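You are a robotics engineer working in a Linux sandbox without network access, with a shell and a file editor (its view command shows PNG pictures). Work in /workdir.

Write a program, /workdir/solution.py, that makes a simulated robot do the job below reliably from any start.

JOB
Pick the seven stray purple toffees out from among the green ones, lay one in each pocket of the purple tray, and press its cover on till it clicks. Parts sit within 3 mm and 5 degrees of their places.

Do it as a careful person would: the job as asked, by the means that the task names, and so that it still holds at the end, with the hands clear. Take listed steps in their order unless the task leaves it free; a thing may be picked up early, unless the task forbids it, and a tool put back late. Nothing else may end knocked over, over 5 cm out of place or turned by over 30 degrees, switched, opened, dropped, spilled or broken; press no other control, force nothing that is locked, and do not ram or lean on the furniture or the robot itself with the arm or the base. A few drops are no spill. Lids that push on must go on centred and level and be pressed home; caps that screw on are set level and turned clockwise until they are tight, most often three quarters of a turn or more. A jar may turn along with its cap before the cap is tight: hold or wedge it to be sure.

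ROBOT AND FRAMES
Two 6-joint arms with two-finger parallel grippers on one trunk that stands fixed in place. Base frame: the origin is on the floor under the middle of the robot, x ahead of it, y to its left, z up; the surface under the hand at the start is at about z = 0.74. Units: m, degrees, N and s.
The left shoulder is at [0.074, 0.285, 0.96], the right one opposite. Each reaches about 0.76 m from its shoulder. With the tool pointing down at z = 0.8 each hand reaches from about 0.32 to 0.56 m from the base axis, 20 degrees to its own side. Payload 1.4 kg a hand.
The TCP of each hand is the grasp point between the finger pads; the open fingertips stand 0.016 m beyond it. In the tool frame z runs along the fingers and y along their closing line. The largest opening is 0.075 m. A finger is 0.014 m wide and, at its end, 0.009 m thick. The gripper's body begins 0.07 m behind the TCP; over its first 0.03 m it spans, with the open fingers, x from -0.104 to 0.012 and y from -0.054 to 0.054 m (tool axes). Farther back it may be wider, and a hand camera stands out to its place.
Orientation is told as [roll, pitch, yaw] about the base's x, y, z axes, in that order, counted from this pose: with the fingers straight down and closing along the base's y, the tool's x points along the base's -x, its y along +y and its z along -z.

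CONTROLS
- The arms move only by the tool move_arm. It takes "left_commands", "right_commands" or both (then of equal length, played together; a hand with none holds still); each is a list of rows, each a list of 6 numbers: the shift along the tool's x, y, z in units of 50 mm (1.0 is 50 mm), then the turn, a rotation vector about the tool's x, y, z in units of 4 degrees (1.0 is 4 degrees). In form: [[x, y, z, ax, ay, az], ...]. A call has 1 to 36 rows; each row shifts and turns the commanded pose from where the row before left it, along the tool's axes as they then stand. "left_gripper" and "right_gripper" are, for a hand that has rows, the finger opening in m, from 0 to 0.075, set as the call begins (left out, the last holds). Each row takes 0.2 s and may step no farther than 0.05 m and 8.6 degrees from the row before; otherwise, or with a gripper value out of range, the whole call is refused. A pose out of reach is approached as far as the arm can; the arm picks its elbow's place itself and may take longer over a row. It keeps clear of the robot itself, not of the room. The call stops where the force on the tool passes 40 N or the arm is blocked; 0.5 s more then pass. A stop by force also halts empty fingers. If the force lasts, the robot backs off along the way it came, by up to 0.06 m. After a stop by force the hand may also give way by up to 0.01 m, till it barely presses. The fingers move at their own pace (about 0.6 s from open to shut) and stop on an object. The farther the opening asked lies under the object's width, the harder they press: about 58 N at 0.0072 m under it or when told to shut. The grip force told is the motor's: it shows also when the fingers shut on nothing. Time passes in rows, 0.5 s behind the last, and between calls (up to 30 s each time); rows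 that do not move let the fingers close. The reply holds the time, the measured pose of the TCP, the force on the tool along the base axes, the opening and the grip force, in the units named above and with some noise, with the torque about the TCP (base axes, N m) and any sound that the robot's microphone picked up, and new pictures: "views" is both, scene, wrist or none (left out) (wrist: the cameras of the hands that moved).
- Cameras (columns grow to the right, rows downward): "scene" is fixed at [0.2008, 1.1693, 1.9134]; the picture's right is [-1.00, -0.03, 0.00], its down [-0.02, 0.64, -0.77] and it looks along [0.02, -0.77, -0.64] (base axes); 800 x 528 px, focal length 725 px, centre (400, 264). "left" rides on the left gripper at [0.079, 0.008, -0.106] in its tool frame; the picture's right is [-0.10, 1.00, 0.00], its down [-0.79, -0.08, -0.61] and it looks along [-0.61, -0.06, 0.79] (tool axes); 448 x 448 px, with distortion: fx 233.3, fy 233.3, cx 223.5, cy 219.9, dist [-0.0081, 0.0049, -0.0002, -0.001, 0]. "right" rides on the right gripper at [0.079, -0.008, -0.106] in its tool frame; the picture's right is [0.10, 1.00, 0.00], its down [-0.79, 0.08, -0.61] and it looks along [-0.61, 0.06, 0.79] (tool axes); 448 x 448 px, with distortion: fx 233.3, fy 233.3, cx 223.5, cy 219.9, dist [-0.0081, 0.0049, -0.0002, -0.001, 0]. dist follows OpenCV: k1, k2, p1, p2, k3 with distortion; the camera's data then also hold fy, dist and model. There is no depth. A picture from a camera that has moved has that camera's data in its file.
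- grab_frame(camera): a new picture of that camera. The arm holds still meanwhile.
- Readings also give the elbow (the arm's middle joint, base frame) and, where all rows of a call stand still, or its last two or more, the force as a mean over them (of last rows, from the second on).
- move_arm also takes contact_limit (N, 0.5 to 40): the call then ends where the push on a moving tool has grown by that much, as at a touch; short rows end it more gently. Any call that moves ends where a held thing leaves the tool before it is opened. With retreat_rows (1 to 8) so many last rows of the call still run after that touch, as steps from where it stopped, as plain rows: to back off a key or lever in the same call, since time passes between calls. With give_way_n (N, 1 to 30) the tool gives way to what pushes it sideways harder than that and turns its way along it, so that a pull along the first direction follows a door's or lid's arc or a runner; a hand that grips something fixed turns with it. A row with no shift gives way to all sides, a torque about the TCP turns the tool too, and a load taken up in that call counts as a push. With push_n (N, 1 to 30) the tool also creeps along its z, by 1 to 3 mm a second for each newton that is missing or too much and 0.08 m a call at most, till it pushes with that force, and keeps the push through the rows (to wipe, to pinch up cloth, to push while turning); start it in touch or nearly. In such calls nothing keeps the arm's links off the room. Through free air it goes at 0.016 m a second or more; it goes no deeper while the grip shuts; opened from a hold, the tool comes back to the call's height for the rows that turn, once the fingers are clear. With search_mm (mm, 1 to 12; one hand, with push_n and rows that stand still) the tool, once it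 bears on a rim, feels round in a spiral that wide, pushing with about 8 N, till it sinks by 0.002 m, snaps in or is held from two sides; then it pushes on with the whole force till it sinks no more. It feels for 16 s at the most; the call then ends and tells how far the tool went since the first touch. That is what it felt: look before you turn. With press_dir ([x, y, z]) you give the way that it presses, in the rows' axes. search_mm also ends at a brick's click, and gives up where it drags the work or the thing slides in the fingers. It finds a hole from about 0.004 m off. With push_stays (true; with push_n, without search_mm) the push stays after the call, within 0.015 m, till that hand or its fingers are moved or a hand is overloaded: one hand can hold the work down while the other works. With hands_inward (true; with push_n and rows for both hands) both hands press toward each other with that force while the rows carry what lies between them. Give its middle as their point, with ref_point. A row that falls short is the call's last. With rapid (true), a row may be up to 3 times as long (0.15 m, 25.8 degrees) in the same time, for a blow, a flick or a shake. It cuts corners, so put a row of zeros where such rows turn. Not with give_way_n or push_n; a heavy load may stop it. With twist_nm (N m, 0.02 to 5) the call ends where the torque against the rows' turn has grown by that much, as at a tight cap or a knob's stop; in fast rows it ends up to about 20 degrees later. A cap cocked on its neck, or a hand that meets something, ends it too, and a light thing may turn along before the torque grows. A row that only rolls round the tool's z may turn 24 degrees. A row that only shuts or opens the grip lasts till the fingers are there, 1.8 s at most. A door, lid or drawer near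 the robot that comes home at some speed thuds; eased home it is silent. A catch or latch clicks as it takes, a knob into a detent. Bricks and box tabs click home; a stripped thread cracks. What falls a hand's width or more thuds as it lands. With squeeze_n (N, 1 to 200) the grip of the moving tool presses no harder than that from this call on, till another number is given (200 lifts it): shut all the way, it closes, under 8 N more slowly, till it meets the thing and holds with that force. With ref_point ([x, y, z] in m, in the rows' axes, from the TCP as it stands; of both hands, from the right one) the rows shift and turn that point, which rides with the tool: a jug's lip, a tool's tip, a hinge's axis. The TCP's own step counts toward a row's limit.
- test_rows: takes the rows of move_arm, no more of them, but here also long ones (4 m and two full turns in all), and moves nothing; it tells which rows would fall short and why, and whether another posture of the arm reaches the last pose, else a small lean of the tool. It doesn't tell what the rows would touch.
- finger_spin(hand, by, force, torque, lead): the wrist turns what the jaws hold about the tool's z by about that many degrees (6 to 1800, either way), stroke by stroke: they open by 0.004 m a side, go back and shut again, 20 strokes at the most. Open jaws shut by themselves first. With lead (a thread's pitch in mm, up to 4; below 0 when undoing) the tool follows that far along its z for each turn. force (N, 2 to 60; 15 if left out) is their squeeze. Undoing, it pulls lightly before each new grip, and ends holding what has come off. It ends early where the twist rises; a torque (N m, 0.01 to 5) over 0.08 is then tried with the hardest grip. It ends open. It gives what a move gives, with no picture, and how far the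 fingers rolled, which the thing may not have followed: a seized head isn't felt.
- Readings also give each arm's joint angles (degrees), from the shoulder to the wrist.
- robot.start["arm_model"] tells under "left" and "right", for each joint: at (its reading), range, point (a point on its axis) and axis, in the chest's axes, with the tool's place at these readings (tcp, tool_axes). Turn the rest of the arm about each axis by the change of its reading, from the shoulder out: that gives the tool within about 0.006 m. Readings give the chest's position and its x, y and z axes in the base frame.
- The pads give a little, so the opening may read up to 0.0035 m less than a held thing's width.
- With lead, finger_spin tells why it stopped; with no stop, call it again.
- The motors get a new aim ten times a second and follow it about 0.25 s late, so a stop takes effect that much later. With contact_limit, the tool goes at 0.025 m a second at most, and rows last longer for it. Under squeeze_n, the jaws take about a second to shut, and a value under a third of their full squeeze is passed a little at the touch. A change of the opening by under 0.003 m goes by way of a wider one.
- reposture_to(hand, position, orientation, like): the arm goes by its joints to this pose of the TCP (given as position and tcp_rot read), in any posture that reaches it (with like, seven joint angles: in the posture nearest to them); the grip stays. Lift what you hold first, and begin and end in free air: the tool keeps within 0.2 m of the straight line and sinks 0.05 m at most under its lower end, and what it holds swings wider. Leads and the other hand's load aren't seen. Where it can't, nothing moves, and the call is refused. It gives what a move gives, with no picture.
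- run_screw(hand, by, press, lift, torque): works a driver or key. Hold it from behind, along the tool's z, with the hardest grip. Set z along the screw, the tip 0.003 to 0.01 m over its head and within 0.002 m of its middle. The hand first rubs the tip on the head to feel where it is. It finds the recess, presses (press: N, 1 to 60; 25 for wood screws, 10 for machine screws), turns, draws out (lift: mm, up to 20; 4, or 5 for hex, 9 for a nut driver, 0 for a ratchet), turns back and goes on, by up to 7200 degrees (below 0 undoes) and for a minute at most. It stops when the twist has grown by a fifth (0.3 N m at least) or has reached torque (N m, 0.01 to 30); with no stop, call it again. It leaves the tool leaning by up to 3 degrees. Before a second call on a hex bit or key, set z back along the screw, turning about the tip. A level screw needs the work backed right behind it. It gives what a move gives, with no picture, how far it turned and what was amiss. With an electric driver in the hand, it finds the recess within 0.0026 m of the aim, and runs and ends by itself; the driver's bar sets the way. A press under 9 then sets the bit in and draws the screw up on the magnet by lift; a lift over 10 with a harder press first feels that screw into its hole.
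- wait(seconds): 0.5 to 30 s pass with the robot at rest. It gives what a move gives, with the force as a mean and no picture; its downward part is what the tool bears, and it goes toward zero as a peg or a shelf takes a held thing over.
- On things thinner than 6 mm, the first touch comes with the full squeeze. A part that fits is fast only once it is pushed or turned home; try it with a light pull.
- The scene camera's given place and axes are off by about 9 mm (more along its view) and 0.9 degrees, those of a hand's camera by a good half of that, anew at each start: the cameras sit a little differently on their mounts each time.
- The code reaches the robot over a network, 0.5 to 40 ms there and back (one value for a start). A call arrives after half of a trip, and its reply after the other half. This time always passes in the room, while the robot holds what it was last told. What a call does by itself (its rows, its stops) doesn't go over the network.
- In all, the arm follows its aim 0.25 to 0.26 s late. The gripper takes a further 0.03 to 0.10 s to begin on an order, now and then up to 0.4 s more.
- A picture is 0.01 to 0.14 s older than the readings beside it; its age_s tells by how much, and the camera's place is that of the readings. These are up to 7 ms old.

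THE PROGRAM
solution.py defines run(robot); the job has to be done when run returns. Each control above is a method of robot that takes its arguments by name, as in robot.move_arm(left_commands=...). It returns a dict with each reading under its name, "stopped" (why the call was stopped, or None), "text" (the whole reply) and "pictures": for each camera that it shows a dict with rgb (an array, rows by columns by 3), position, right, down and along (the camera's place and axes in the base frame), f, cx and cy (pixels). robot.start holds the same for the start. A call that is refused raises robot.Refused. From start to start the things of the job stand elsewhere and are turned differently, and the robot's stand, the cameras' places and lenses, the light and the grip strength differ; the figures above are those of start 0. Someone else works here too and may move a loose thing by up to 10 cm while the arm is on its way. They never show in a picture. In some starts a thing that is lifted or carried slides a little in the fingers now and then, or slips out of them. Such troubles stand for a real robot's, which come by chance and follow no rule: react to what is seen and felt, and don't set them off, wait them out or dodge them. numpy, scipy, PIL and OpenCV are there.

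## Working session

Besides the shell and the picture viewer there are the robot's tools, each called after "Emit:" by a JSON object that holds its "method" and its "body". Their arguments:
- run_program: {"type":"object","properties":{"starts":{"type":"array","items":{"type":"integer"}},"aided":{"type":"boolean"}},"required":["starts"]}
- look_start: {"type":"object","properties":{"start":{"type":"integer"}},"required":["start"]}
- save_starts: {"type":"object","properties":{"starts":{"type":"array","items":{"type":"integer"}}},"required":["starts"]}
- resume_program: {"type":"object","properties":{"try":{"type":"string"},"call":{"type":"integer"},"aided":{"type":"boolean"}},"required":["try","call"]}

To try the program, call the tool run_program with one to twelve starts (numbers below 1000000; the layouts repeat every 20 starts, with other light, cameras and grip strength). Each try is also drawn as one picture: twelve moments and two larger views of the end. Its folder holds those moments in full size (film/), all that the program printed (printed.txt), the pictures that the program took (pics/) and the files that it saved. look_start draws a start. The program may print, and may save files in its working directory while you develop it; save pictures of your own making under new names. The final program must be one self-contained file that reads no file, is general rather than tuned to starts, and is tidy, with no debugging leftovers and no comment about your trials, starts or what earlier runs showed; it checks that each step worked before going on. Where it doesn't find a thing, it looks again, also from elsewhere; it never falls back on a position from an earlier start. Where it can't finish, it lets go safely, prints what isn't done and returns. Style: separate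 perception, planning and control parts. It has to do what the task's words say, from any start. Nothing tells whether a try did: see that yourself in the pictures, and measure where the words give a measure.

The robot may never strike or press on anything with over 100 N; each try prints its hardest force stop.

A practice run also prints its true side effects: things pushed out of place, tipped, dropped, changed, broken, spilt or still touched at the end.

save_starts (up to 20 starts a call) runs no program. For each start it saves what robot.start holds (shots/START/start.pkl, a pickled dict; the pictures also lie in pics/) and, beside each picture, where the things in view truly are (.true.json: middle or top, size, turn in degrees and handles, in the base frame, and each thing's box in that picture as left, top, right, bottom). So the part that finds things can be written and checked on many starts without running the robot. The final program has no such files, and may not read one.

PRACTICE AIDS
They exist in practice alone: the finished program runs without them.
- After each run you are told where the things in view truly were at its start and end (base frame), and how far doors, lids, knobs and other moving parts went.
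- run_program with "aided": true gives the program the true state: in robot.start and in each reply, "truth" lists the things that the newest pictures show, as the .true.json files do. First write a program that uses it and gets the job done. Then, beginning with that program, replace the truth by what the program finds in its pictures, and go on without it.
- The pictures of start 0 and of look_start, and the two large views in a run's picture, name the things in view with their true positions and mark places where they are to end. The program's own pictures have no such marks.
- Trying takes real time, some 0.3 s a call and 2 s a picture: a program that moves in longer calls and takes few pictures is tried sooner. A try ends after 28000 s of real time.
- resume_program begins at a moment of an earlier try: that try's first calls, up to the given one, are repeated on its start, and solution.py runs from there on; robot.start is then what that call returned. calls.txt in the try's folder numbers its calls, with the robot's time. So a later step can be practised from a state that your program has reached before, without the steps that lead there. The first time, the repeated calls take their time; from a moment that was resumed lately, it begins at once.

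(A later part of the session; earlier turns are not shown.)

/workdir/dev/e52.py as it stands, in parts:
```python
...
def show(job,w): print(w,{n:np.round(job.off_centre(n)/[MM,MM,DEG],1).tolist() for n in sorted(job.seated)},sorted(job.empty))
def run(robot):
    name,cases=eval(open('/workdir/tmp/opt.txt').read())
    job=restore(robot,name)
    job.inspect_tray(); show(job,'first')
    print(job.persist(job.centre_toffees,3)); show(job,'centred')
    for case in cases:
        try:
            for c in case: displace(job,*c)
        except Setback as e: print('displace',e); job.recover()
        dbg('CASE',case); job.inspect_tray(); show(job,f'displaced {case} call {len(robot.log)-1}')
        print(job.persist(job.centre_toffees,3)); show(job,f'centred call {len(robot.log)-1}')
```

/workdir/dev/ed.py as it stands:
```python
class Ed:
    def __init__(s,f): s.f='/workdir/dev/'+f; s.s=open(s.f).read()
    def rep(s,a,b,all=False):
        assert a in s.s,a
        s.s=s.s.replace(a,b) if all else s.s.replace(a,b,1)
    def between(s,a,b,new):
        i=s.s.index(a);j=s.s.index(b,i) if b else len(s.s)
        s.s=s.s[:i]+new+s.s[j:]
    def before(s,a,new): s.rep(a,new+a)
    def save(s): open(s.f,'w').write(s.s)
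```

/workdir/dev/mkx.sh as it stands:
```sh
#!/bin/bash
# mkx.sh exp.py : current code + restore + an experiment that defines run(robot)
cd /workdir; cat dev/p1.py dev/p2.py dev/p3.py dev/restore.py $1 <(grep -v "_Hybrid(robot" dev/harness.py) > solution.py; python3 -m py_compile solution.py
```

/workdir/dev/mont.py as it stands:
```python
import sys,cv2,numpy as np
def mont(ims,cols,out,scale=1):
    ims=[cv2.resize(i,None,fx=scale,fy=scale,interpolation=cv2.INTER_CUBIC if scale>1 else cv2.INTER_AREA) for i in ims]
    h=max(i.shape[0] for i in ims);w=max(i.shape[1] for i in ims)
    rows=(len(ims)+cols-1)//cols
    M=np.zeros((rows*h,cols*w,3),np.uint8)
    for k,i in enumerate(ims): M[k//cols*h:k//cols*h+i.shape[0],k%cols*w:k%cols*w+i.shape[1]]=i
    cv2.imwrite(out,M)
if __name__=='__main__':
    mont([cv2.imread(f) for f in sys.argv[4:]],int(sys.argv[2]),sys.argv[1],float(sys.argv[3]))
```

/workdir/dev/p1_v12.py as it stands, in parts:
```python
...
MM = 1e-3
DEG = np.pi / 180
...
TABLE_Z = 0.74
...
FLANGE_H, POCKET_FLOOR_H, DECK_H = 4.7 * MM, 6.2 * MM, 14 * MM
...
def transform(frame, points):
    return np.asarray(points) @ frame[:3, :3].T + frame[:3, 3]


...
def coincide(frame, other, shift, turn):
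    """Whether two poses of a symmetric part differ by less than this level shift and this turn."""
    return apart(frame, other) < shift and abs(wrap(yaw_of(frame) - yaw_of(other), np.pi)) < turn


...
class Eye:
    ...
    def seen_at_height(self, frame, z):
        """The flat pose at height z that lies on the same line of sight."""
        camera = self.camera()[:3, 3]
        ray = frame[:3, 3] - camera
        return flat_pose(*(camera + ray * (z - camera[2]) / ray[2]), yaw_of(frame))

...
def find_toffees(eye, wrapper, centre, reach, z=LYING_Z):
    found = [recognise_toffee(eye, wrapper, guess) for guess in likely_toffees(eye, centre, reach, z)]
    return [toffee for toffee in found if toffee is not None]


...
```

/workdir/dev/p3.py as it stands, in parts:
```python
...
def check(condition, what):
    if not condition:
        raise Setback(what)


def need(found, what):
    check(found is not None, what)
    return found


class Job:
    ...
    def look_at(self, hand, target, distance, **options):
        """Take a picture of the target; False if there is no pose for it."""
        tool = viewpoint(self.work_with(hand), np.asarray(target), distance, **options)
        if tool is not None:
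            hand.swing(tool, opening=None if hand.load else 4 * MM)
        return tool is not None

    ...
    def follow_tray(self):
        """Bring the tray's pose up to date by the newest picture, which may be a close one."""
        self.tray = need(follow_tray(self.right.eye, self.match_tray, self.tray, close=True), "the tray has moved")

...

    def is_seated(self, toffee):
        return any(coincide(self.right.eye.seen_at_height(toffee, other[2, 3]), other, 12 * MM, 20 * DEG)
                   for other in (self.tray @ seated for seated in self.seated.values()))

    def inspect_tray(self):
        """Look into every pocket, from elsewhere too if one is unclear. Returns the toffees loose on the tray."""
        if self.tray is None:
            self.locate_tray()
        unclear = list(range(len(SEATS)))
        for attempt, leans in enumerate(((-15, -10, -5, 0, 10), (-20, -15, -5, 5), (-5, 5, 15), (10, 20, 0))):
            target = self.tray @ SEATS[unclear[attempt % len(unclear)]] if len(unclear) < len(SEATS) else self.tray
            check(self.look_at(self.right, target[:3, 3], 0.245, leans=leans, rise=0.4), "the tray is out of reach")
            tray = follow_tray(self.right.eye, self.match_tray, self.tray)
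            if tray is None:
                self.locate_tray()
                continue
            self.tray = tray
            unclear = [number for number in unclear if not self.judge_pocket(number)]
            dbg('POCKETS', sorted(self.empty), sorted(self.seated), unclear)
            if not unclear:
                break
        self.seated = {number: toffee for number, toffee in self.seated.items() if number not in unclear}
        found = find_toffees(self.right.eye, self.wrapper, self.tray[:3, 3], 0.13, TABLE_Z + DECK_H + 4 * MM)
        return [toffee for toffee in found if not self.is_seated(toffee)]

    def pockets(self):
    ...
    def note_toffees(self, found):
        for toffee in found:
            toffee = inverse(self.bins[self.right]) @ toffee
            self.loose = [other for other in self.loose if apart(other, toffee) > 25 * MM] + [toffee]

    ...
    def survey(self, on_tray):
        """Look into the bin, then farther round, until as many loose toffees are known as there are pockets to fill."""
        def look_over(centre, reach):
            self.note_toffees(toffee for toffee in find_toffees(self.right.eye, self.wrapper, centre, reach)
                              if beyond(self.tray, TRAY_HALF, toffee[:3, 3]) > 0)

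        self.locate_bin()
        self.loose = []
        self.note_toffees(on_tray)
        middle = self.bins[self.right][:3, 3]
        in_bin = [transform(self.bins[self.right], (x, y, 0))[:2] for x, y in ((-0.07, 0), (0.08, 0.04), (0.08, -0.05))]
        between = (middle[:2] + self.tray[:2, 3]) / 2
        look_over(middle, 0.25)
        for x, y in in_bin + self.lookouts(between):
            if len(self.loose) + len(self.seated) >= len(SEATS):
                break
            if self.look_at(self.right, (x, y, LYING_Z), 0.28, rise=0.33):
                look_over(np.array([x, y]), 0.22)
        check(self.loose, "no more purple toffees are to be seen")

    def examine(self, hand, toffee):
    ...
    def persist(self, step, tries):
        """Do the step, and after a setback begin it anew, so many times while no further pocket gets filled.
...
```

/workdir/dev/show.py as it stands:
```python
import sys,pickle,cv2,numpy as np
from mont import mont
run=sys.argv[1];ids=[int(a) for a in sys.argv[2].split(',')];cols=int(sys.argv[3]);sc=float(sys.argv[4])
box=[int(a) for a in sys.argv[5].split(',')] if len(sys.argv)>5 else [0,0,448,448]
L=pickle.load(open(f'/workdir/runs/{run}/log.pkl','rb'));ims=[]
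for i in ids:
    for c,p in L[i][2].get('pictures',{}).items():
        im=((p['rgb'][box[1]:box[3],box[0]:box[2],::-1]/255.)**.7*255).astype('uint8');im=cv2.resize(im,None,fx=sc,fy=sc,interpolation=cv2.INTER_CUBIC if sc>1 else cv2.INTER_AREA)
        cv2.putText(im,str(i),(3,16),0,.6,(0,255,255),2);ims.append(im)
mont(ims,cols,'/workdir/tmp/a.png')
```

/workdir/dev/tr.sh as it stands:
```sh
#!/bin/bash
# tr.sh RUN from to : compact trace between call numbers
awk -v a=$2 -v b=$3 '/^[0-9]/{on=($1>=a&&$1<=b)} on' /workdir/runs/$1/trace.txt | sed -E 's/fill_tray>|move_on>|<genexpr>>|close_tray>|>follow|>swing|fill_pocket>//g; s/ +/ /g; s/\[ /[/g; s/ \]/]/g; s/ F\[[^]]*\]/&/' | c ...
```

```bash
cd /workdir; echo "'035_start127_274',[[(5,22,0,0),(0,-22,0,0)],[(2,24,3,0),(4,-22,-3,-8)],[(6,22,0,6)]]" > tmp/opt.txt; grep -n "def find_fingertips" -B12 -A62 dev/p1.py; cat dev/an75.py
```

```text
411-
412-def match_cover(view, frame, radius):
413-    """The handle, then the shell by its shade, which shows against any background."""
414-    return Matches(handle_edges(view, frame, radius), shell_edges(view, frame, view.red, 0.03, radius))
415-
416-
417-def match_cover_tint(view, frame, radius):
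418-    """The handle, then the shell by its tint, which is fainter than its shade but takes in its bright rim."""
419-    warmth = view.soft[..., 0] - view.soft[..., 1]
420-    return Matches(handle_edges(view, frame, radius), shell_edges(view, frame, warmth, 0.015, radius))
421-
422-
423:def find_fingertips(view, mount, opening):
424-    """The camera's pose on the tool from where the fingertips show, or None if they are unclear."""
425-    tips = np.array([SEEN_TIP * (1, side, 1) + (0, side * opening / 2, 0) for side in (-1, 1)])
426-    zoom, reach, found = 8, 42, []
427-    for column, row in view.project(transform(inverse(mount), tips)).astype(int):
428-        patch = cv2.resize(view.green[row - reach:row + 55, column - reach:column + reach], None,
429-                           fx=zoom, fy=zoom, interpolation=cv2.INTER_CUBIC)
430-        dark, light = np.percentile(patch, 6), np.median(patch[:20 * zoom])
431-        count, labels = cv2.connectedComponents((patch < (dark + light) / 2).astype(np.uint8))
432-        rows, columns = np.nonzero(labels == np.bincount(labels[-1], minlength=count + 1)[1:].argmax() + 1)
433-        if light < 1.8 * dark or len(rows) == 0 or rows.min() == 0:
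434-            return None
435-        point = columns[rows < rows.min() + 1.5 * zoom]
436-        if np.ptp(point) > 9 * zoom or abs(point.mean() / zoom - reach) > reach - 4:
437-            return None
438-        found.append(np.array([column, row]) - reach - 0.5 + np.array([point.mean() + 0.5, rows.min()]) / zoom)
439-
440-    def errors(x):
441-        return (view.project(transform(inverse(moved(mount, x)), tips)) - found).ravel() * 4
442-
443-    x = robust_fit(errors, mm_deg(30, 30, 30, 1.5, 1.5, 1.5), 2.0, rounds=25)
444-    plausible = np.abs(errors(x)).max() < 2 and np.abs(x[:3]).max() < 35 * MM and np.abs(x[3:]).max() < 2.5 * DEG
445-    return moved(mount, x) if plausible else None
446-
447-
448-class Eye:
449-    """A hand's camera, and what it tells about the hand's true tilt and height.
450-
451-    The reading's error is kept as two tilts, in and across the arm's own vertical
452-    plane, and a height. It is learnt from things that are known to lie flat.
453-    """
454-
455-    def __init__(self, mount):
456-        self.mount, self.calibrated = mount, False
457-        self.error = np.zeros(3)
458-        self.view = self.reading = self.bearing = self.levelled_at = None
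459-
460-    def take(self, picture, reading, bearing):
461-        self.view, self.reading, self.bearing = View(picture), reading, bearing
462-
463-    def offset(self, bearing, change=0.0):
464-        tilt_out, tilt_round, height = self.error + change
465-        return np.r_[0, 0, height, rotation([0, 0, bearing]) @ (tilt_out, tilt_round, 0)]
466-
467-    def camera(self, change=0.0):
468-        return moved(self.reading, self.offset(self.bearing, change)) @ self.mount
469-
470-    def look_up(self, image, points):
471-        return sample(image, self.view.project(transform(inverse(self.camera()), points)))
472-
473-    def seen_at_height(self, frame, z):
474-        """The flat pose at height z that lies on the same line of sight."""
475-        camera = self.camera()[:3, 3]
476-        ray = frame[:3, 3] - camera
477-        return flat_pose(*(camera + ray * (z - camera[2]) / ray[2]), yaw_of(frame))
478-
479-    def from_above(self, image, centre, reach, z, cell):
480-        """A square map of the image laid on the plane at height z, with each cell's place."""
481-        span = np.arange(-round(reach / cell), round(reach / cell) + 1) * cell
482-        places = np.dstack(np.meshgrid(centre[0] + span, centre[1] + span))
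483-        return self.look_up(image, with_z(places, z)).astype(np.float32), places
484-
485-    def doubt(self):
import glob,sys,pickle,numpy as np
def load(f):
    d={}; exec(open(f).read()+'\ndef dbg(*a): pass\n',d); return d
old,new=load('/workdir/dev/p1_v11.py'),load('/workdir/dev/p1.py'); globals().update(new)
np.set_printoptions(suppress=True,precision=1,linewidth=200)
X=[];N=[]
for d in sorted(glob.glob('/workdir/runs/0[23]*_start*/log.pkl')):
    if d.split('/')[3][:3] not in ('021','023','028','033','034','035'): continue
    L=pickle.load(open(d,'rb'))
    for side in ('right','left'):
        rd=lambda r: pose(Rotation.from_euler('xyz',r[side+'_tcp_rot'],degrees=True).as_matrix()@FINGERS_DOWN,r[side+'_position'])
        mount=inverse(rd(L[0][2]))@View(L[0][2]['pictures'][side]).pose
        pics=[l for k,l in enumerate(L[:-1]) if 'calibrate' in l[3] and side in (l[2].get('pictures') or {}) and not L[k+1][2].get('pictures')][:8]
        if not pics: continue
        R=[[m['find_fingertips'](m['View'](l[2]['pictures'][side]),mount,l[2][side+'_width']) for l in pics] for m in (old,new)]
        ref=R[0][-1] if R[0][-1] is not None else R[1][-1]
        f=lambda ms: ' '.join('-' if m is None else f"{np.linalg.norm(gap(ref,m)[:3])/MM:.1f}" for m in ms)
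        X.append(gap(mount,ref)[:3]/MM); N.append(len(pics))
        if [m is None for m in R[0]]!=[m is None for m in R[1]] or len(pics)>4 or any(m is not None and np.linalg.norm(gap(ref,m)[:3])>1*MM for m in R[1]): print(d.split('/')[3],side,'old',f(R[0]),'new',f(R[1]))
print(len(X),np.mean(X,0),np.std(X,0),np.abs(X).max(0),np.bincount(N))
```

Emit:
{"method": "resume_program", "body": {"try": "035_start127", "call": 274}}

```text
start 127: the program ran to its end; ended at 1352 s after 617 calls; force stops 0; side effects: none; picture: runs/046_start127/film.png
truly, at the start (base frame, m): tasting tray middle [0.335, -0.53, 0.747], turned -64.0 degrees; purple toffee middle [0.24, -0.134, 0.752], turned 172.0 degrees; purple toffee middle [0.235, -0.281, 0.752], turned 168.0 degrees; purple toffee middle [0.334, -0.094, 0.752], turned -11.0 degrees; purple toffee middle [0.319, -0.193, 0.752], turned 134.0 degrees; purple toffee middle [0.322, -0.331, 0.752], turned -83.0 degrees; purple toffee middle [0.401, -0.139, 0.752], turned 9.0 degrees; purple toffee middle [0.417, -0.252, 0.752], turned -177.0 degrees; tray cover middle [0.602, -0.401, 0.765], turned -100.0 degrees; stand post middle [0.343, 0.055, 0.795], turned -90.0 degrees; green toffee middle [0.408, -0.349, 0.752], turned -94.0 degrees; green toffee middle [0.413, -0.309, 0.752], turned 98.0 degrees; green toffee middle [0.326, -0.278, 0.752], turned -87.0 degrees; green toffee middle [0.242, -0.344, 0.752], turned 99.0 degrees; green toffee middle [0.255, -0.079, 0.752], turned -89.0 degrees; stand post middle [0.343, 0.125, 0.795], turned -90.0 degrees
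truly, at the end (base frame, m): tasting tray middle [0.335, -0.529, 0.747], turned -64.0 degrees; purple toffee middle [0.334, -0.606, 0.754], turned 116.0 degrees; purple toffee middle [0.397, -0.574, 0.762], turned 122.0 degrees; tray cover middle [0.602, -0.401, 0.765], turned -100.0 degrees; green toffee middle [0.411, -0.086, 0.752], turned 91.0 degrees; green toffee middle [0.397, -0.192, 0.752], turned -77.0 degrees; green toffee middle [0.315, -0.141, 0.752], turned -96.0 degrees; orange lollipop middle [0.271, 0.5, 0.788], turned 137.0 degrees; stand post middle [0.343, 0.055, 0.795], turned -90.0 degrees; brown lollipop middle [0.334, 0.497, 0.788], turned -129.0 degrees; low sweet bin middle [0.328, -0.214, 0.765], turned -90.0 degrees; lollipop sign middle [0.435, 0.09, 0.807], turned -90.0 degrees; green toffee middle [0.255, -0.079, 0.752], turned -89.0 degrees; green toffee middle [0.338, -0.242, 0.752], turned 93.0 degrees; green lollipop middle [0.401, 0.496, 0.788], turned -35.0 degrees; parts holder middle [0.388, 0.09, 0.75], turned -90.0 degrees
first {0: [-1.3, 1.3, -0.8], 1: [-4.3, -1.5, 0.7], 2: [-1.5, -0.3, 2.2], 3: [-0.2, 0.7, 0.7], 4: [-0.3, 0.8, 0.7], 5: [-1.8, 0.3, 1.5], 6: [-1.5, 0.3, 1.5]} []
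True
centred {0: [1.5, 1.5, 1.5], 1: [2.2, -0.5, 1.5], 2: [1.7, 0.5, 1.5], 3: [-0.5, 0.7, 0.7], 4: [-0.3, 1.0, -0.7], 5: [-1.7, 0.3, 1.5], 6: [-1.2, 0.3, 1.5]} []
displaced [(5, 22, 0, 0), (0, -22, 0, 0)] call 182 {0: [-1.0, 2.0, 1.5], 1: [1.8, 0.2, 1.5], 2: [1.2, 0.8, 0.7], 3: [-0.7, 0.7, 1.5], 4: [-0.5, 1.0, -0.0], 6: [1.8, 0.0, -0.0]} [5]
Trying again: the grip missed
True
centred call 302 {0: [0.8, -1.3, 1.5], 1: [-0.7, -0.0, 1.5], 2: [1.3, 0.5, 0.7], 3: [-0.7, 0.7, 1.5], 4: [-0.5, 0.7, 0.0], 5: [0.5, -0.5, 1.5], 6: [1.3, 1.2, 1.5]} []
displaced [(2, 24, 3, 0), (4, -22, -3, -8)] call 367 {0: [0.8, -1.5, 0.0], 1: [-0.2, -0.3, 1.5], 2: [4.0, 2.5, -12.7], 3: [1.8, 1.0, 1.5], 4: [-12.0, 0.5, -3.0], 5: [0.8, -0.5, 1.5], 6: [1.8, 1.0, 1.5]} []
True
centred call 473 {0: [0.8, -1.3, 1.5], 1: [-1.5, -0.3, 1.5], 2: [-0.5, -1.3, 0.0], 3: [2.0, 0.7, 0.7], 4: [0.2, -0.0, 0.7], 5: [0.7, -0.5, 1.5], 6: [1.7, 1.0, 0.7]} []
displaced [(6, 22, 0, 6)] call 519 {0: [0.5, -1.5, 0.7], 1: [-1.8, -0.3, 0.7], 2: [-0.7, -1.3, 0.0], 3: [2.0, 0.7, 0.7], 4: [0.2, -0.0, 1.5], 5: [0.8, -0.5, 1.5]} [6]
Trying again: no more purple toffees are to be seen
Trying again: no more purple toffees are to be seen
Trying again: no more purple toffees are to be seen
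False
centred call 617 {0: [0.8, -1.2, 0.7], 1: [-1.8, -0.2, 0.8], 2: [-0.5, -1.2, 0.0], 3: [2.0, 1.0, 1.5], 4: [-0.0, -0.0, 1.5], 5: [0.5, -0.5, 1.5]} [6]
```

```bash
cd /workdir; dev/tr.sh 046_start127 512 545 170 | grep -v "level" | head -70; grep -n "^def find_toffees" -B45 -A45 dev/p1.py
```

```text
513 1132.2 inspect_tray>look_at r [0.3661, -0.5602, 0.8584] [-1.1, 8.8, -40.4] F[6.8, -5.8, 0.5] w0.0337 g0.2 
514 1133.0 inspect_tray>look_at r [0.3653, -0.5604, 0.8574] [-1.4, 9.0, -40.5] F[-5.7, 5.0, -1.0] w0.0215 g0.0 
515 1133.8 inspect_tray>look_at r [0.3644, -0.5608, 0.8577] [-1.2, 9.2, -40.6] F[-6.5, 5.1, -0.9] w0.0092 g0.0 
516 1135.0 inspect_tray>look_at r [0.3651, -0.5611, 0.8596] [-1.3, 8.9, -40.6] F[0.5, -0.6, 0.5] w0.0043 g0.1 
517 1135.8 inspect_tray>look_at r [0.3651, -0.5611, 0.8596] [-1.3, 8.9, -40.6] F[0.2, 0.3, 0.5] w0.0043 g0.2 
 # print [-1.75 -0.25 0.75] 0.9
 # OFFSET 1 [-1.75 -0.25 0.75]
 # print [-0.75 -1.25 0.] 0.93
 # OFFSET 2 [-0.75 -1.25 0.]
 # print [2. 0.75 0.75] 0.91
 # OFFSET 3 [2. 0.75 0.75]
 # print [0.25 0. 1.5] 0.92
 # OFFSET 4 [0.25 -0. 1.5]
 # print [0.75 -0.5 1.5] 0.93
 # OFFSET 5 [0.75 -0.5 1.5]
 # POCKETS [6] [0, 1, 2, 3, 4, 5] [0]
519 1141.7 inspect_tray>look_at r [0.3199, -0.5259, 0.8592] [-1.7, 19.3, -41.5] F[1.9, -1.5, -0.2] w0.0043 g0.0 
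 # print [0.5 -1.5 0.75] 0.92
 # OFFSET 0 [0.5 -1.5 0.75]
 # POCKETS [6] [0, 1, 2, 3, 4, 5] []
 # toffee [344.14 -480.49 772.85] 114.34 0.86 None
 # toffee [305.72 -566.3 766.] 115.35 0.83 None
 # print [-0.25 -1. 0.75] 0.9
 # toffee [271.91 -490.2 770.39] 114.27 0.69 [272.26 -489.96 758. 114.75]
 # toffee [288.79 -527.49 771.57] 114.54 0.72 None
 # print [-3.25 3.75 -9.75] 0.31
 # toffee [307.36 -604.55 756.82] 24.25 0.47 None
 # toffee [362.18 -518.75 770.33] 114.41 0.72 None
521 1145.4 persist>centre_toffees>inspect_tray>look_at r [0.3601, -0.5598, 0.8577] [-2.1, 9.5, -41.3] F[-2.2, 1.6, -1.0] w0.0043 g0.1 
 # print [-1.75 -0.25 1.5] 0.9
 # OFFSET 1 [-1.75 -0.25 1.5]
 # print [-0.75 -1.25 -0.75] 0.94
 # OFFSET 2 [-0.75 -1.25 -0.75]
 # print [1.75 0.75 0.75] 0.92
 # OFFSET 3 [1.75 0.75 0.75]
 # print [0. 0. 1.5] 0.92
 # OFFSET 4 [-0. 0. 1.5]
 # print [0.5 -0.5 1.5] 0.94
 # OFFSET 5 [0.5 -0.5 1.5]
 # POCKETS [6] [0, 1, 2, 3, 4, 5] [0]
523 1151.0 persist>centre_toffees>inspect_tray>look_at r [0.3179, -0.5279, 0.8619] [-2.2, 19.4, -41.8] F[1.4, 0.2, 0.0] w0.0043 g0.1 
524 1151.8 persist>centre_toffees>inspect_tray>look_at r [0.3179, -0.5279, 0.8619] [-2.2, 19.4, -41.8] F[-0.2, 0.5, 0.0] w0.0043 g0.0 
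 # print [0.75 -1.25 1.5] 0.91
 # OFFSET 0 [0.75 -1.25 1.5]
 # POCKETS [6] [0, 1, 2, 3, 4, 5] []
 # toffee [344.23 -480.47 772.45] 114.41 0.89 None
 # toffee [305.66 -568.39 760.98] 115.54 0.81 None
 # print [-0.25 -1.25 1.5] 0.9
 # toffee [273.13 -490.75 778.39] 114.01 0.69 [272.25 -489.74 758. 115.5]
 # toffee [289.67 -526.53 781.01] 114.27 0.75 None
 # print [-3.75 6.25 0.75] 0.27
 # toffee [307.23 -603.96 758.06] 24.13 0.42 None
 # print [1.25 2.5 -1.5] 0.84
 # toffee [362.28 -518.46 769.76] 114.08 0.56 [364.21 -519.9 758. 112.5]
 # tray draw 219.11 False
526 1157.2 persist>centre_toffees>survey>locate_bin>look_at r [0.2967, -0.2705, 0.9134] [-2.5, -0.1, 9.0] F[-0.1, 0.4, 0.0] w0.0043 g0.0 
 # bin score 73.1
 # bin score 91.61
528 1167.1 persist>centre_toffees>survey>look_at r [0.3257, -0.1559, 0.9007] [-1.2, -0.9, 29.3] F[-1.4, -1.1, 0.0] w0.0043 g0.1 
529 1167.8 persist>centre_toffees>survey>look_at r [0.3257, -0.1559, 0.9007] [-1.2, -0.9, 29.3] F[-1.2, -1.4, -0.5] w0.0043 g0.0 
531 1171.4 persist>centre_toffees>survey>look_at r [0.357, -0.3029, 0.8996] [-1.1, -0.7, 0.7] F[0.7, 1.0, -0.3] w0.0043 g0.2 
 # toffee [340.92 -476.63 753.34] 113.88 0.78 None
 # print [-1.75 -0.75 8.25] 0.8
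 # toffee [351.19 -504.43 768.09] 112.26 0.61 [358.24 -516.78 752. 116.25]
 # print [-9.25 9.5 -7.5] 0.24
 # toffee [281.98 -490.73 749.59] 24.81 0.31 None
533 1175.5 persist>centre_toffees>survey>look_at r [0.2681, -0.3015, 0.9011] [-1.0, -0.3, 1.3] F[1.8, 0.0, 0.6] w0.0043 g0.1 
 # toffee [334.68 -469.6 767.33] 113.71 0.86 None
 # toffee [259.79 -480.27 767.25] 114.31 0.86 None
 # print [6.5 4.5 0.] 0.23
624-def some_wall_shows(view, fit):
625-    return fit.hits.sum() >= 18
626-
627-
628-def three_walls_show(view, fit):
629-    hits = fit.hits.reshape(2, -1).sum(0)
630-    return hits.sum() >= 36 and sum(hits[BIN_BORDER_OUT @ out > 0.5].sum() >= 6 for out in SIDES) >= 3
631-
632-
633-def find_bin(eye, expected, reach, turn, believable=some_wall_shows):
634-    """The bin's pose near the expected one, or None. The eye is levelled on it and on the toffees that lie in it."""
635-    guess = expected
636-    for step, test in ((10 * MM, lambda view, fit: fit.hits.any()), (4 * MM, believable)):
637-        guess = search_bin(eye, guess, reach, turn, step, expected)
638-        things = [(match_bin, guess)]
639-        for toffee, hits in (fit_toffee(eye, likely) for likely in likely_toffees(eye, guess[:3, 3], 0.19)):
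640-            on_floor = toffee[2, 3] < LYING_Z + 2.5 * step and beyond(guess, BIN_HALF, toffee[:3, 3]) < 0
641-            if hits.mean() > 0.55 and on_floor:
642-                things.append((match_toffee, eye.seen_at_height(toffee, LYING_Z)))
643-        guess, reach, turn = eye.level(things, test, max(eye.doubt(), 1)), 56 * MM, 2.4 * DEG
644-        if guess is None:
645-            break
646-    return guess
647-
648-
649-def fit_toffee(eye, guess):
650-    return eye.fit(match_toffee, flattened(guess), mm_deg(10, 10, 6, 0.7, 0.7, 8), WIDE)
651-
652-
653-def likely_toffees(eye, centre, reach, z=LYING_Z):
654-    """Rough poses of what looks like a purple toffee within reach of centre."""
655-    top, places = eye.from_above(crimp_colour(eye.view), centre, reach + 0.04, z, 2 * MM)
656-    score, yaw = template_search(top, places, toffee_template, 0.042, np.arange(0, 180, 6) * DEG)
657-    score[np.linalg.norm(places - centre[:2], axis=2) > reach] = 0
658-    return peaks(score, yaw, places, z, 0.45, (0.027, 0.05))
659-
660-
661-def recognise_toffee(eye, wrapper, guess):
662-    """A toffee's pose near the guess by its crimps or, where they are partly hidden, by its print; or None."""
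663-    fit = fit_toffee(eye, guess)
664-    by_print = None if fit.hits.mean() > 0.7 else wrapper.find(eye, flattened(guess))
665-    dbg('toffee', fit.pose[:3, 3] / MM, yaw_of(fit.pose) / DEG, fit.hits.mean(), None if by_print is None else np.r_[by_print[:3, 3] / MM, yaw_of(by_print) / DEG])
666-    return fit.pose if by_print is None and fit.hits.mean() > 0.55 else by_print
667-
668-
669:def find_toffees(eye, wrapper, centre, reach, z=LYING_Z):
670-    found = [recognise_toffee(eye, wrapper, guess) for guess in likely_toffees(eye, centre, reach, z)]
671-    return [toffee for toffee in found if toffee is not None]
672-
673-
674-def follow_toffee(eye, wrapper, toffee):
675-    """The toffee's pose near where it was, or None."""
676-    for guess in [toffee] + likely_toffees(eye, toffee[:3, 3], 15 * MM, toffee[2, 3]):
677-        found = recognise_toffee(eye, wrapper, guess)
678-        if found is not None:
679-            return max(both_ways(found), key=lambda way: way[:3, 0] @ toffee[:3, 0])
680-    return None
681-
682-
683-def toffee_top():
684-    x, y = np.meshgrid(np.arange(-11, 12.0), np.arange(-17, 18.0))
685-    return np.dstack([x, y, 8 * np.sqrt((1 - (x / 18) ** 2) * (1 - (y / 23) ** 2))]) * MM
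686-
687-
688-TOFFEE_TOP = toffee_top()
689-
690-
691-def wrapper_print(eye, toffee):
692-    """The print on a toffee's top, freed of the lighting, as a unit vector."""
693-    pixels = eye.view.project(transform(inverse(eye.camera()) @ toffee, TOFFEE_TOP)).astype(np.float32)
694-    shade = np.log(cv2.remap(eye.view.soft, pixels, None, cv2.INTER_LINEAR) + 0.03)
695-    hue = shade - shade.mean(2, keepdims=True)
696-    parts = hue - hue.mean((0, 1)), shade - cv2.GaussianBlur(shade, (0, 0), 3)
697-    return np.concatenate([part.ravel() / (np.linalg.norm(part) + 1e-6) for part in parts]) / np.sqrt(2)
698-
699-
700-def climb(score, starts, steps):
701-    """The best of the starts, improved by ever smaller steps."""
702-    best = np.array(max(starts, key=score), float)
703-    for share in (1, 1, 0.5, 0.5, 0.25):
704-        best = max(best + share * np.array(steps) * list(product((0, -1, 1), repeat=len(best))), key=score)
705-    return best
706-
707-
708-class Wrapper:
709-    """The print that all the toffees bear, as the mean of clear views of it."""
710-
711-    def __init__(self):
712-        self.sum = np.zeros(2 * TOFFEE_TOP.size)
713-
714-    def learn(self, eye, toffee):
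```

```bash
cd /workdir/dev; python3 show.py 046_start127 517,519 2 2; grep -n "def crimp_colour" -A12 p1.py; grep -n "def toffee_template" -A22 p1.py; grep -n "def template_search" -A32 p1.py; sed -n '/^class Wrapper/,/^def follow_held_toffee/p' p1.py
```

```text
584:def crimp_colour(view):
585-    return np.clip((view.purple - 0.08) / 0.17, 0, 1) * np.clip((0.6 - view.soft[..., 2]) / 0.25, 0, 1)
586-
587-
588-def find_tray(eye, match, centre, reach):
589-    top, places = eye.from_above(plastic_colour(eye.view), centre, reach + 0.14, TABLE_Z + 0.012, 3 * MM)
590-    score, yaw = template_search(top, places, tray_template, 0.16, np.arange(0, 360, 4) * DEG)
591-    for guess in peaks(score, yaw, places, TABLE_Z, 0.25, TRAY_HALF)[:1]:
592-        return follow_tray(eye, match, guess)
593-    return None
594-
595-
596-def follow_tray(eye, match, tray, close=False):
565:def toffee_template(x, y):
566-    x, y = np.abs(x) / MM, np.abs(y) / MM
567-    return np.select([(x < 15) & (y < 18), (x < 15) & (y < 29), (x < 21) & (y < 35)], [0.15, 1.0, -0.6], 0.0)
568-
569-
570-def handle_template(x, y):
571-    x, y = np.abs(x) / MM, np.abs(y) / MM
572-    return np.select([(x < 8) & (y < 25), (x < 18) & (y < 40), (x < 30) & (y < 52)], [1.0, 0.0, -0.3], 0.0)
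573-
574-
575-def plastic_colour(view):
576-    return np.clip(view.purple / 0.3, 0, 1) * np.clip((view.soft[..., 2] - 0.35) / 0.25, 0, 1)
577-
578-
579-def handle_colour(view):
580-    """The handle's full purple; the tray's is paled where it shows through the cover."""
581-    return np.clip(view.purple / 0.55, 0, 1) ** 2 * plastic_colour(view)
582-
583-
584-def crimp_colour(view):
585-    return np.clip((view.purple - 0.08) / 0.17, 0, 1) * np.clip((0.6 - view.soft[..., 2]) / 0.25, 0, 1)
586-
587-
533:def template_search(top, places, template, reach, yaws):
534-    """Best score and yaw at every cell for a template given as a function of its own x and y."""
535-    cell = places[0, 1, 0] - places[0, 0, 0]
536-    span = np.arange(-round(reach / cell), round(reach / cell) + 1) * cell
537-    x, y = np.meshgrid(span, span)
538-    scores = []
539-    for yaw in yaws:
540-        kernel = template(x * np.cos(yaw) + y * np.sin(yaw), y * np.cos(yaw) - x * np.sin(yaw))
541-        kernel = (kernel / kernel[kernel > 0].sum()).astype(np.float32)
542-        scores.append(cv2.filter2D(np.nan_to_num(top), -1, kernel, borderType=cv2.BORDER_CONSTANT))
543-    return np.max(scores, axis=0), np.asarray(yaws)[np.argmax(scores, axis=0)]
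544-
545-
546-def peaks(score, yaw, places, z, least, room):
547-    """Poses at the best scores, no two within room (half sizes) of each other."""
548-    found = []
549-    while score.max() > least and len(found) < 12:
550-        best = np.unravel_index(score.argmax(), score.shape)
551-        found.append(flat_pose(*places[best], z, yaw[best]))
552-        local = transform(inverse(found[-1]), with_z(places, z))
553-        score = np.where((np.abs(local[..., :2]) < room).all(2), 0, score)
554-    return found
555-
556-
557-def tray_template(x, y):
558-    plastic = (np.abs(x) < TRAY_HALF[0]) & (np.abs(y) < TRAY_HALF[1])
559-    weight = np.where(plastic, 1.0, -1.0 * ((np.abs(x) < TRAY_HALF[0] + 0.02) & (np.abs(y) < TRAY_HALF[1] + 0.02)))
560-    for px, py in POCKETS:
561-        weight[(np.abs(x - px) < POCKET_HALF[0]) & (np.abs(y - py) < POCKET_HALF[1])] = -0.7
562-    return weight
563-
564-
565-def toffee_template(x, y):
class Wrapper:
    """The print that all the toffees bear, as the mean of clear views of it."""

    def __init__(self):
        self.sum = np.zeros(2 * TOFFEE_TOP.size)

    def learn(self, eye, toffee):
        if eye.hits(match_toffee, toffee, 1.2).mean() > 0.8:
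            self.sum += max((wrapper_print(eye, way) for way in both_ways(toffee)), key=self.sum.dot)

    def search(self, eye, lying, starts):
        """The pose lying(x, y, turn), in mm and degrees, at which the print shows best; None if it doesn't show."""
        def likeness(offset):
            """Of two poses that look alike, the more level one counts as likelier."""
            toffee = lying(*offset)
            return (either_way @ wrapper_print(eye, toffee)).max() - 0.05 * abs(toffee[2, 0])

        if not self.sum.any():
            return None
        turned = self.sum.reshape(2, -1, 3)[:, ::-1].ravel()
        either_way = np.array([self.sum, turned]) / np.linalg.norm(self.sum)
        best = climb(likeness, starts, (1, 1, 3))
        dbg('print', best, likeness(best))
        return lying(*best) if likeness(best) > 0.62 else None

    def find(self, eye, guess):
        """The pose of a toffee that lies flat near the guess and at its height, or None."""
        return self.search(eye, lambda x, y, turn: guess @ flat_pose(x * MM, y * MM, 0, turn * DEG),
                           product(np.arange(-6, 7, 1.5), np.arange(-12, 13, 1.5), (0,)))

    def find_in_pocket(self, eye, seat):
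        """The pose of a toffee near its seat, or None. Too far to one side, it rides up the pocket's wall."""
        def lying(x, y, turn):
            over = np.sign(x) * max(abs(x) - POCKET_PLAY / MM, 0)
            lifted = flat_pose(x * MM, y * MM, 0.55 * abs(over) * MM, turn * DEG)
            return seat @ lifted @ pose(rotation([0, -5 * over * DEG, 0]))

        return self.search(eye, lying, product(np.arange(-15, 16, 1.5), range(-12, 13, 2), (0, -12, 12)))


def measure_held_toffee(eye, toffee):
    """The pose of a toffee that has just been lifted, and that may not have lain flat."""
    starts = [toffee @ pose(rotation([swivel * DEG, 0, 0])) for swivel in (0, -12, 12)]
    fit = max((eye.fit(match_toffee, start, mm_deg(0.5, 4, 4, 10, 2, 1), WIDE) for start in starts),
              key=lambda fit: fit.hits.sum())
    dbg('measured', eye.hits(match_toffee, toffee, 1.2).mean(), fit.hits.mean(), gap(np.eye(4), inverse(toffee) @ fit.pose) / ([MM] * 3 + [DEG] * 3))
    return fit.pose if fit.hits.mean() > max(0.65, eye.hits(match_toffee, toffee, 1.2).mean() + 0.2) else toffee


def follow_held_toffee(eye, toffee, first_print):
```

View /workdir/tmp/a.png

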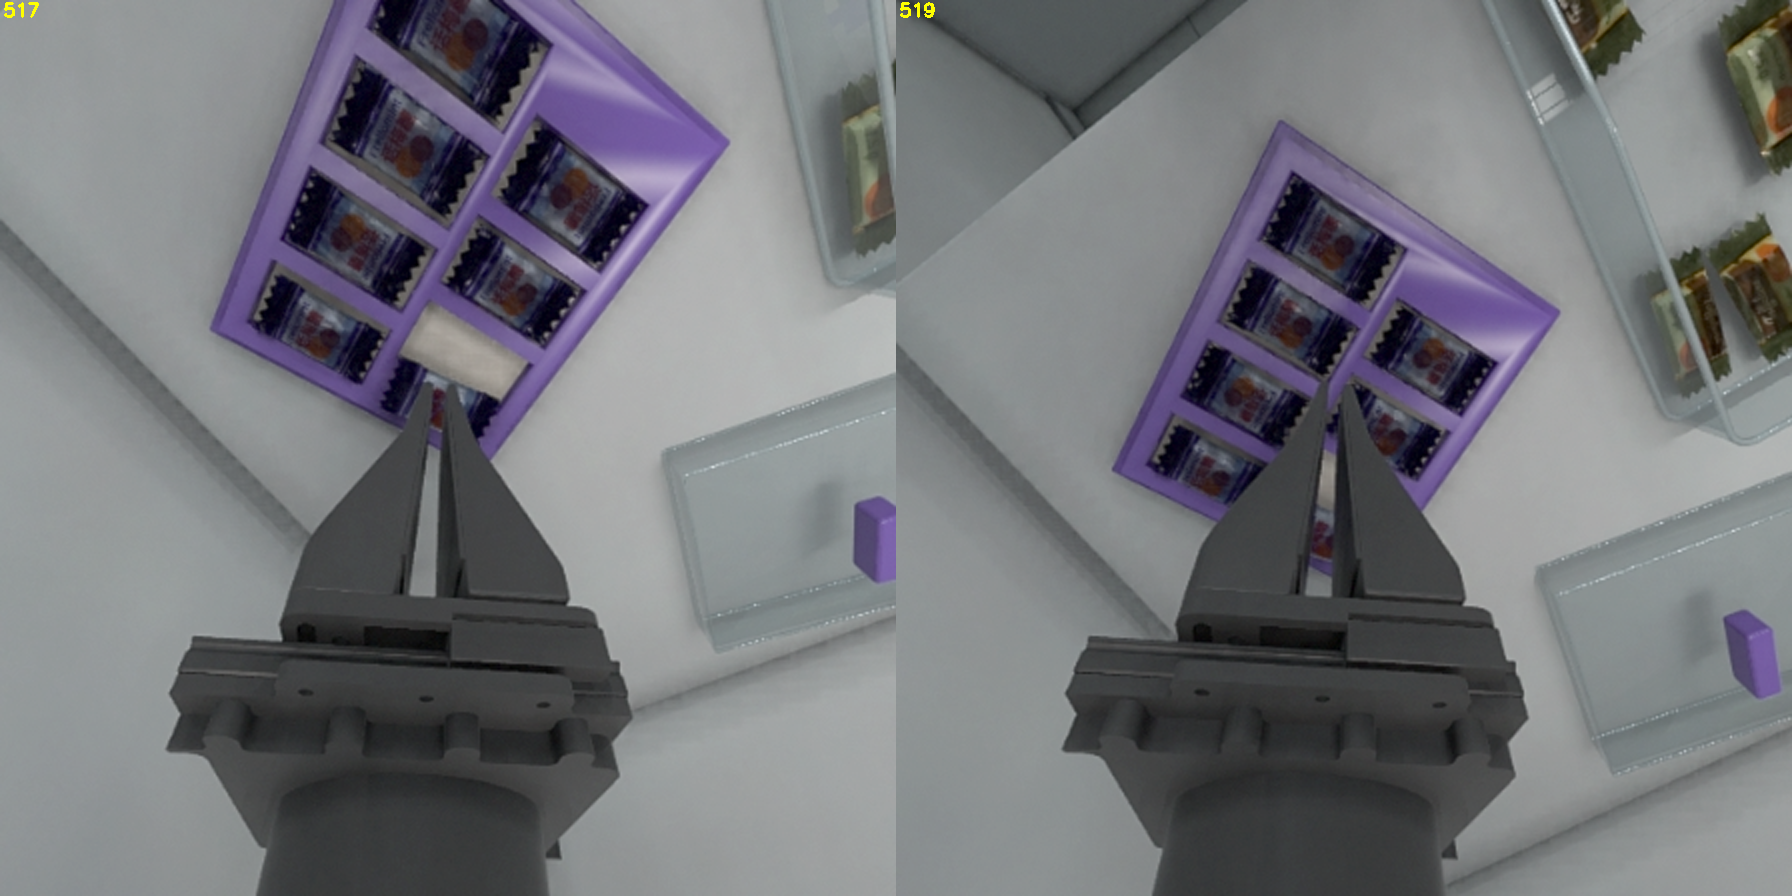

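```bash
cd /workdir/dev; python3 - <<'E'
from ed import Ed
e=Ed('p3.py')
e.rep('''    def is_seated(self, toffee):
        return any(coincide(self.right.eye.seen_at_height(toffee, other[2, 3]), other, 12 * MM, 20 * DEG)
                   for other in (self.tray @ seated for seated in self.seated.values()))
''','''    def loose_on_tray(self):
        """The toffees that the newest picture shows on the tray, but in no pocket."""
        eye, seated = self.right.eye, [self.tray @ toffee for toffee in self.seated.values()]
        return [toffee for toffee in find_toffees(eye, self.wrapper, self.tray[:3, 3], 0.13, TABLE_Z + DECK_H + 4 * MM)
                if not any(coincide(eye.seen_at_height(toffee, other[2, 3]), other, 12 * MM, 20 * DEG)
                           for other in seated)]
''')
e.rep('''        found = find_toffees(self.right.eye, self.wrapper, self.tray[:3, 3], 0.13, TABLE_Z + DECK_H + 4 * MM)
        return [toffee for toffee in found if not self.is_seated(toffee)]
''','''        return self.loose_on_tray()
''')
e.rep('''        check(self.loose, "no more purple toffees are to be seen")
''','''        for x, y in product((0.07, -0.07), (0.05, -0.05)):
            if not self.loose and self.look_at(self.right, transform(self.tray, (x, y, DECK_H)), 0.23):
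                self.tray = need(follow_tray(self.right.eye, self.match_tray, self.tray), "the tray has moved")
                self.note_toffees(self.loose_on_tray())
        check(self.loose, "no more purple toffees are to be seen")
''')
e.save()
e=Ed('e52.py')
e.rep("    print(job.persist(job.centre_toffees,3)); show(job,'centred')\n","")
e.save()
E
grep -n "is_seated" p*[123].py | grep -v _v; cd ..; echo "'035_start127_274',[[(6,24,0,6)]]" > tmp/opt.txt; dev/mkx.sh dev/e52.py; diff dev/p1_v11.py dev/p1_v12.py; ls runs/035_start121/pics | head; (timeout 900 python3 dev/an75.py > tmp/an75.txt 2>&1 &)
```

```text
299,301c299,300
< def match_tray(view, frame, radius):
<     """The tray's border, then its pockets; which edge shows depends on where the camera is."""
<     eye = inverse(frame)[:3, 3]
---
> def tray_outline(eye):
>     """Where the tray ends as seen from eye: at its foot, at its flange or at its deck."""
306,307c305,320
<     border = with_z(TRAY_BORDER + away * np.where(deck_hides, deck - flange, 0)[:, None],
<                     np.where(side_shows, 0, np.where(deck_hides, DECK_H, FLANGE_H)))
---
>     return with_z(TRAY_BORDER + away * np.where(deck_hides, deck - flange, 0)[:, None],
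>                   np.where(side_shows, 0, np.where(deck_hides, DECK_H, FLANGE_H)))
> 
> 
> def plastic_edges(view, frame, points, out, radius):
>     """Where the tray's plastic ends against something light."""
>     pixels, normals, rise = view.edges(view.green, frame, points, with_z(out), radius)
>     inside, outside = pixels - 2.5 * normals, pixels + 2.5 * normals
>     good = ((rise > 0.1) & (sample(view.purple, inside) > 0.2) & (sample(view.purple, outside) < 0.15)
>             & (sample(view.green, outside) > 0.4))
>     return points, pixels, normals, good
> 
> 
> def match_tray(view, frame, radius):
>     """The tray's border, then the white liners of its pockets, whose edges the rims may hide."""
>     eye = inverse(frame)[:3, 3]
312,317c325,335
<     points = np.vstack([border, rim])
<     pixels, normals, rise = view.edges(view.green, frame, points, with_z(np.vstack([away, -out])), radius)
<     inside, outside = pixels - 2.5 * normals, pixels + 2.5 * normals
<     good = ((rise > 0.1) & (sample(view.purple, inside) > 0.2) & (sample(view.purple, outside) < 0.15)
<             & (sample(view.green, outside) > 0.4))
<     return Matches((points, pixels, normals, good))
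---
>     return Matches(plastic_edges(view, frame, tray_outline(eye), TRAY_BORDER_OUT, radius),
>                    plastic_edges(view, frame, rim, -out, radius))
> 
> 
> def match_full_tray(view, frame, radius):
>     """The tray's border, then the rims of its filled pockets, which also show through the cover."""
>     rim = with_z(TRAY_RIMS, DECK_H)
>     pixels, normals, rise = view.edges(view.blue - view.green, frame, rim, with_z(TRAY_RIMS_OUT), radius)
>     deck, pocket = sample(view.purple, pixels + 2 * normals), sample(view.purple, pixels - 2 * normals)
>     return Matches(plastic_edges(view, frame, tray_outline(inverse(frame)[:3, 3]), TRAY_BORDER_OUT, radius),
>                    (rim, pixels, normals, (rise > 0.05) & (deck > 0.2) & (pocket < 0.6 * deck)))
381c399
< def shell_edges(view, frame, radius):
---
> def shell_edges(view, frame, image, least, radius):
383c401
<     pixels, normals, rise = view.edges(view.red, frame, points, out, radius, along)
---
>     pixels, normals, rise = view.edges(image, frame, points, out, radius, along)
385c403
<     good = (rise > 0.03) & (sample(view.green, inside) > 0.45) & (sample(view.purple, inside) < 0.15)
---
>     good = (rise > least) & (sample(view.green, inside) > 0.45) & (sample(view.purple, inside) < 0.15)
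394c412,419
<     return Matches(handle_edges(view, frame, radius), shell_edges(view, frame, radius))
---
>     """The handle, then the shell by its shade, which shows against any background."""
>     return Matches(handle_edges(view, frame, radius), shell_edges(view, frame, view.red, 0.03, radius))
> 
> 
> def match_cover_tint(view, frame, radius):
>     """The handle, then the shell by its tint, which is fainter than its shade but takes in its bright rim."""
>     warmth = view.soft[..., 0] - view.soft[..., 1]
>     return Matches(handle_edges(view, frame, radius), shell_edges(view, frame, warmth, 0.015, radius))
400c425
<     zoom, found = 8, []
---
>     zoom, reach, found = 8, 42, []
402c427
<         patch = cv2.resize(view.green[row - 35:row + 55, column - 35:column + 35], None,
---
>         patch = cv2.resize(view.green[row - reach:row + 55, column - reach:column + reach], None,
410c435
<         if np.ptp(point) > 9 * zoom:
---
>         if np.ptp(point) > 9 * zoom or abs(point.mean() / zoom - reach) > reach - 4:
412c437
<         found.append((column - 35.5 + (point.mean() + 0.5) / zoom, row - 35.5 + rows.min() / zoom))
---
>         found.append(np.array([column, row]) - reach - 0.5 + np.array([point.mean() + 0.5, rows.min()]) / zoom)
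418c443
<     plausible = np.abs(x[:3]).max() < 16 * MM and np.abs(x[3:]).max() < 2 * DEG
---
>     plausible = np.abs(errors(x)).max() < 2 and np.abs(x[:3]).max() < 35 * MM and np.abs(x[3:]).max() < 2.5 * DEG
562c587
< def find_tray(eye, centre, reach):
---
> def find_tray(eye, match, centre, reach):
566c591
<         return follow_tray(eye, guess)
---
>         return follow_tray(eye, match, guess)
570c595
< def follow_tray(eye, tray, close=False):
---
> def follow_tray(eye, match, tray, close=False):
575c600
<         tray = max(guesses, key=lambda guess: eye.hits(match_tray, guess, 3).sum())
---
>         tray = max(guesses, key=lambda guess: eye.hits(match, guess, 3).sum())
577,578c602,603
<         return eye.level([(match_tray, tray)], part_of_tray_shows, eye.doubt())
<     return eye.level([(match_tray, tray)], whole_tray_shows, max(eye.doubt(), 1))
---
>         return eye.level([(match, tray)], part_of_tray_shows, eye.doubt())
>     return eye.level([(match, tray)], whole_tray_shows, max(eye.doubt(), 1))
753,754c778,779
< def fit_cover(eye, guess):
<     return eye.fit(match_cover, guess, mm_deg(8, 8, 5, 2, 2, 5), WIDE)
---
> def fit_cover(eye, guess, match=match_cover):
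>     return eye.fit(match, guess, mm_deg(8, 8, 5, 2, 2, 5), WIDE)
795c820
<     return handle_shows and fit_cover(eye, home).hits.mean() > 0.45
---
>     return handle_shows and fit_cover(eye, home, match_cover_tint).hits.mean() > 0.42
800,807c825,835
<     hits = eye.hits(match_cover, cover, 1.2).mean()
<     starts = [cover @ pose(pos=(0, 0, HANDLE_H)) @ small_move(mm_deg(0, 0, -drop, swivel, 0, 0))
<               @ pose(pos=(0, 0, -HANDLE_H)) for drop, swivel in product((0, 6), (0, -6, 6))]
<     best = max((fit_cover(eye, start) for start in starts[:1 if hits > 0.6 else None]), key=lambda fit: fit.hits.sum())
<     dbg('cover held', hits, gap(np.eye(4), inverse(cover) @ best.pose) / ([MM] * 3 + [DEG] * 3), best.hits.mean())
<     if best.hits.mean() < hits + 0.12:
<         return cover if hits > 0.3 else None
<     return best.pose if best.hits.mean() > 0.4 else None
---
>     def refit(along, down, swivel):
>         handle = pose(pos=(0, 0, HANDLE_H))
>         start = cover @ handle @ small_move(mm_deg(0, along, -down, swivel, 0, 0)) @ inverse(handle)
>         return fit_cover(eye, start, match_cover_tint)
> 
>     as_before = Fit(cover, eye.hits(match_cover_tint, cover, 1.2))
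>     slips = product((0, -9, 9), (0, 6), (0, -8, 8)) if as_before.hits.mean() < 0.6 else [(0, 0, 0)]
>     fits = [(0, as_before)] + [(0.1 if any(slip) else 0.04, refit(*slip)) for slip in slips]
>     _, best = max(fits, key=lambda pair: pair[1].hits.mean() - pair[0])
>     dbg('cover held', as_before.hits.mean(), gap(np.eye(4), inverse(cover) @ best.pose) / ([MM] * 3 + [DEG] * 3), best.hits.mean())
>     return best.pose if best.hits.mean() > 0.25 else None
000_left.json
000_left.png
000_right.json
000_right.png
000_scene.json
000_scene.png
005_right.json
005_right.png
007_right.json
007_right.png
```

Emit:
{"method": "resume_program", "body": {"try": "035_start127", "call": 274}}

```text
start 127: the program ran to its end; ended at 729 s after 183 calls; force stops 0; side effects: none; picture: runs/047_start127/film.png
truly, at the start (base frame, m): tasting tray middle [0.335, -0.53, 0.747], turned -64.0 degrees; purple toffee middle [0.24, -0.134, 0.752], turned 172.0 degrees; purple toffee middle [0.235, -0.281, 0.752], turned 168.0 degrees; purple toffee middle [0.334, -0.094, 0.752], turned -11.0 degrees; purple toffee middle [0.319, -0.193, 0.752], turned 134.0 degrees; purple toffee middle [0.322, -0.331, 0.752], turned -83.0 degrees; purple toffee middle [0.401, -0.139, 0.752], turned 9.0 degrees; purple toffee middle [0.417, -0.252, 0.752], turned -177.0 degrees; tray cover middle [0.602, -0.401, 0.765], turned -100.0 degrees; stand post middle [0.343, 0.055, 0.795], turned -90.0 degrees; green toffee middle [0.408, -0.349, 0.752], turned -94.0 degrees; green toffee middle [0.413, -0.309, 0.752], turned 98.0 degrees; green toffee middle [0.326, -0.278, 0.752], turned -87.0 degrees; green toffee middle [0.242, -0.344, 0.752], turned 99.0 degrees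; green toffee middle [0.255, -0.079, 0.752], turned -89.0 degrees; stand post middle [0.343, 0.125, 0.795], turned -90.0 degrees
truly, at the end (base frame, m): tasting tray middle [0.335, -0.53, 0.747], turned -64.0 degrees; purple toffee middle [0.274, -0.484, 0.754], turned 116.0 degrees; purple toffee middle [0.349, -0.474, 0.754], turned -64.0 degrees; purple toffee middle [0.333, -0.604, 0.754], turned 116.0 degrees; purple toffee middle [0.312, -0.564, 0.754], turned -63.0 degrees; purple toffee middle [0.405, -0.573, 0.762], turned 47.0 degrees; purple toffee middle [0.367, -0.512, 0.754], turned 117.0 degrees; tray cover middle [0.602, -0.401, 0.765], turned -100.0 degrees; green toffee middle [0.326, -0.278, 0.752], turned -87.0 degrees; green toffee middle [0.338, -0.242, 0.752], turned 93.0 degrees; green toffee middle [0.255, -0.235, 0.752], turned -106.0 degrees; low sweet bin middle [0.328, -0.214, 0.765], turned -90.0 degrees; green toffee middle [0.242, -0.344, 0.752], turned 99.0 degrees; green toffee middle [0.241, -0.185, 0.752], turned 77.0 degrees; orange lollipop middle [0.271, 0.5, 0.788], turned 137.0 degrees; green toffee middle [0.413, -0.309, 0.752], turned 98.0 degrees
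first {0: [-1.2, 1.2, 0.0], 1: [-4.0, -1.5, 0.8], 2: [-1.5, -0.3, 2.3], 3: [-0.2, 0.8, 0.8], 4: [-0.2, 1.0, -0.8], 5: [-1.7, 0.2, 1.5], 6: [-1.5, 0.2, 1.5]} []
displaced [(6, 24, 0, 6)] call 32 {0: [-1.2, 1.2, -0.8], 1: [-4.2, -1.5, 0.8], 2: [-1.5, -0.3, 2.2], 3: [-0.3, 0.7, 1.5], 4: [-0.2, 1.0, 0.0], 5: [-1.7, 0.3, 1.5]} [6]
Trying again: the load slipped out
Trying again: the tray doesn't get full
Trying again: the tray doesn't get full
False
centred call 183 {0: [-1.2, 1.2, -0.8], 1: [-4.2, -1.5, 0.8], 2: [-1.8, -0.2, 1.5], 3: [-0.3, 0.7, 0.8], 4: [-0.2, 0.8, -0.0], 5: [-1.7, 0.3, 1.5]} []
```

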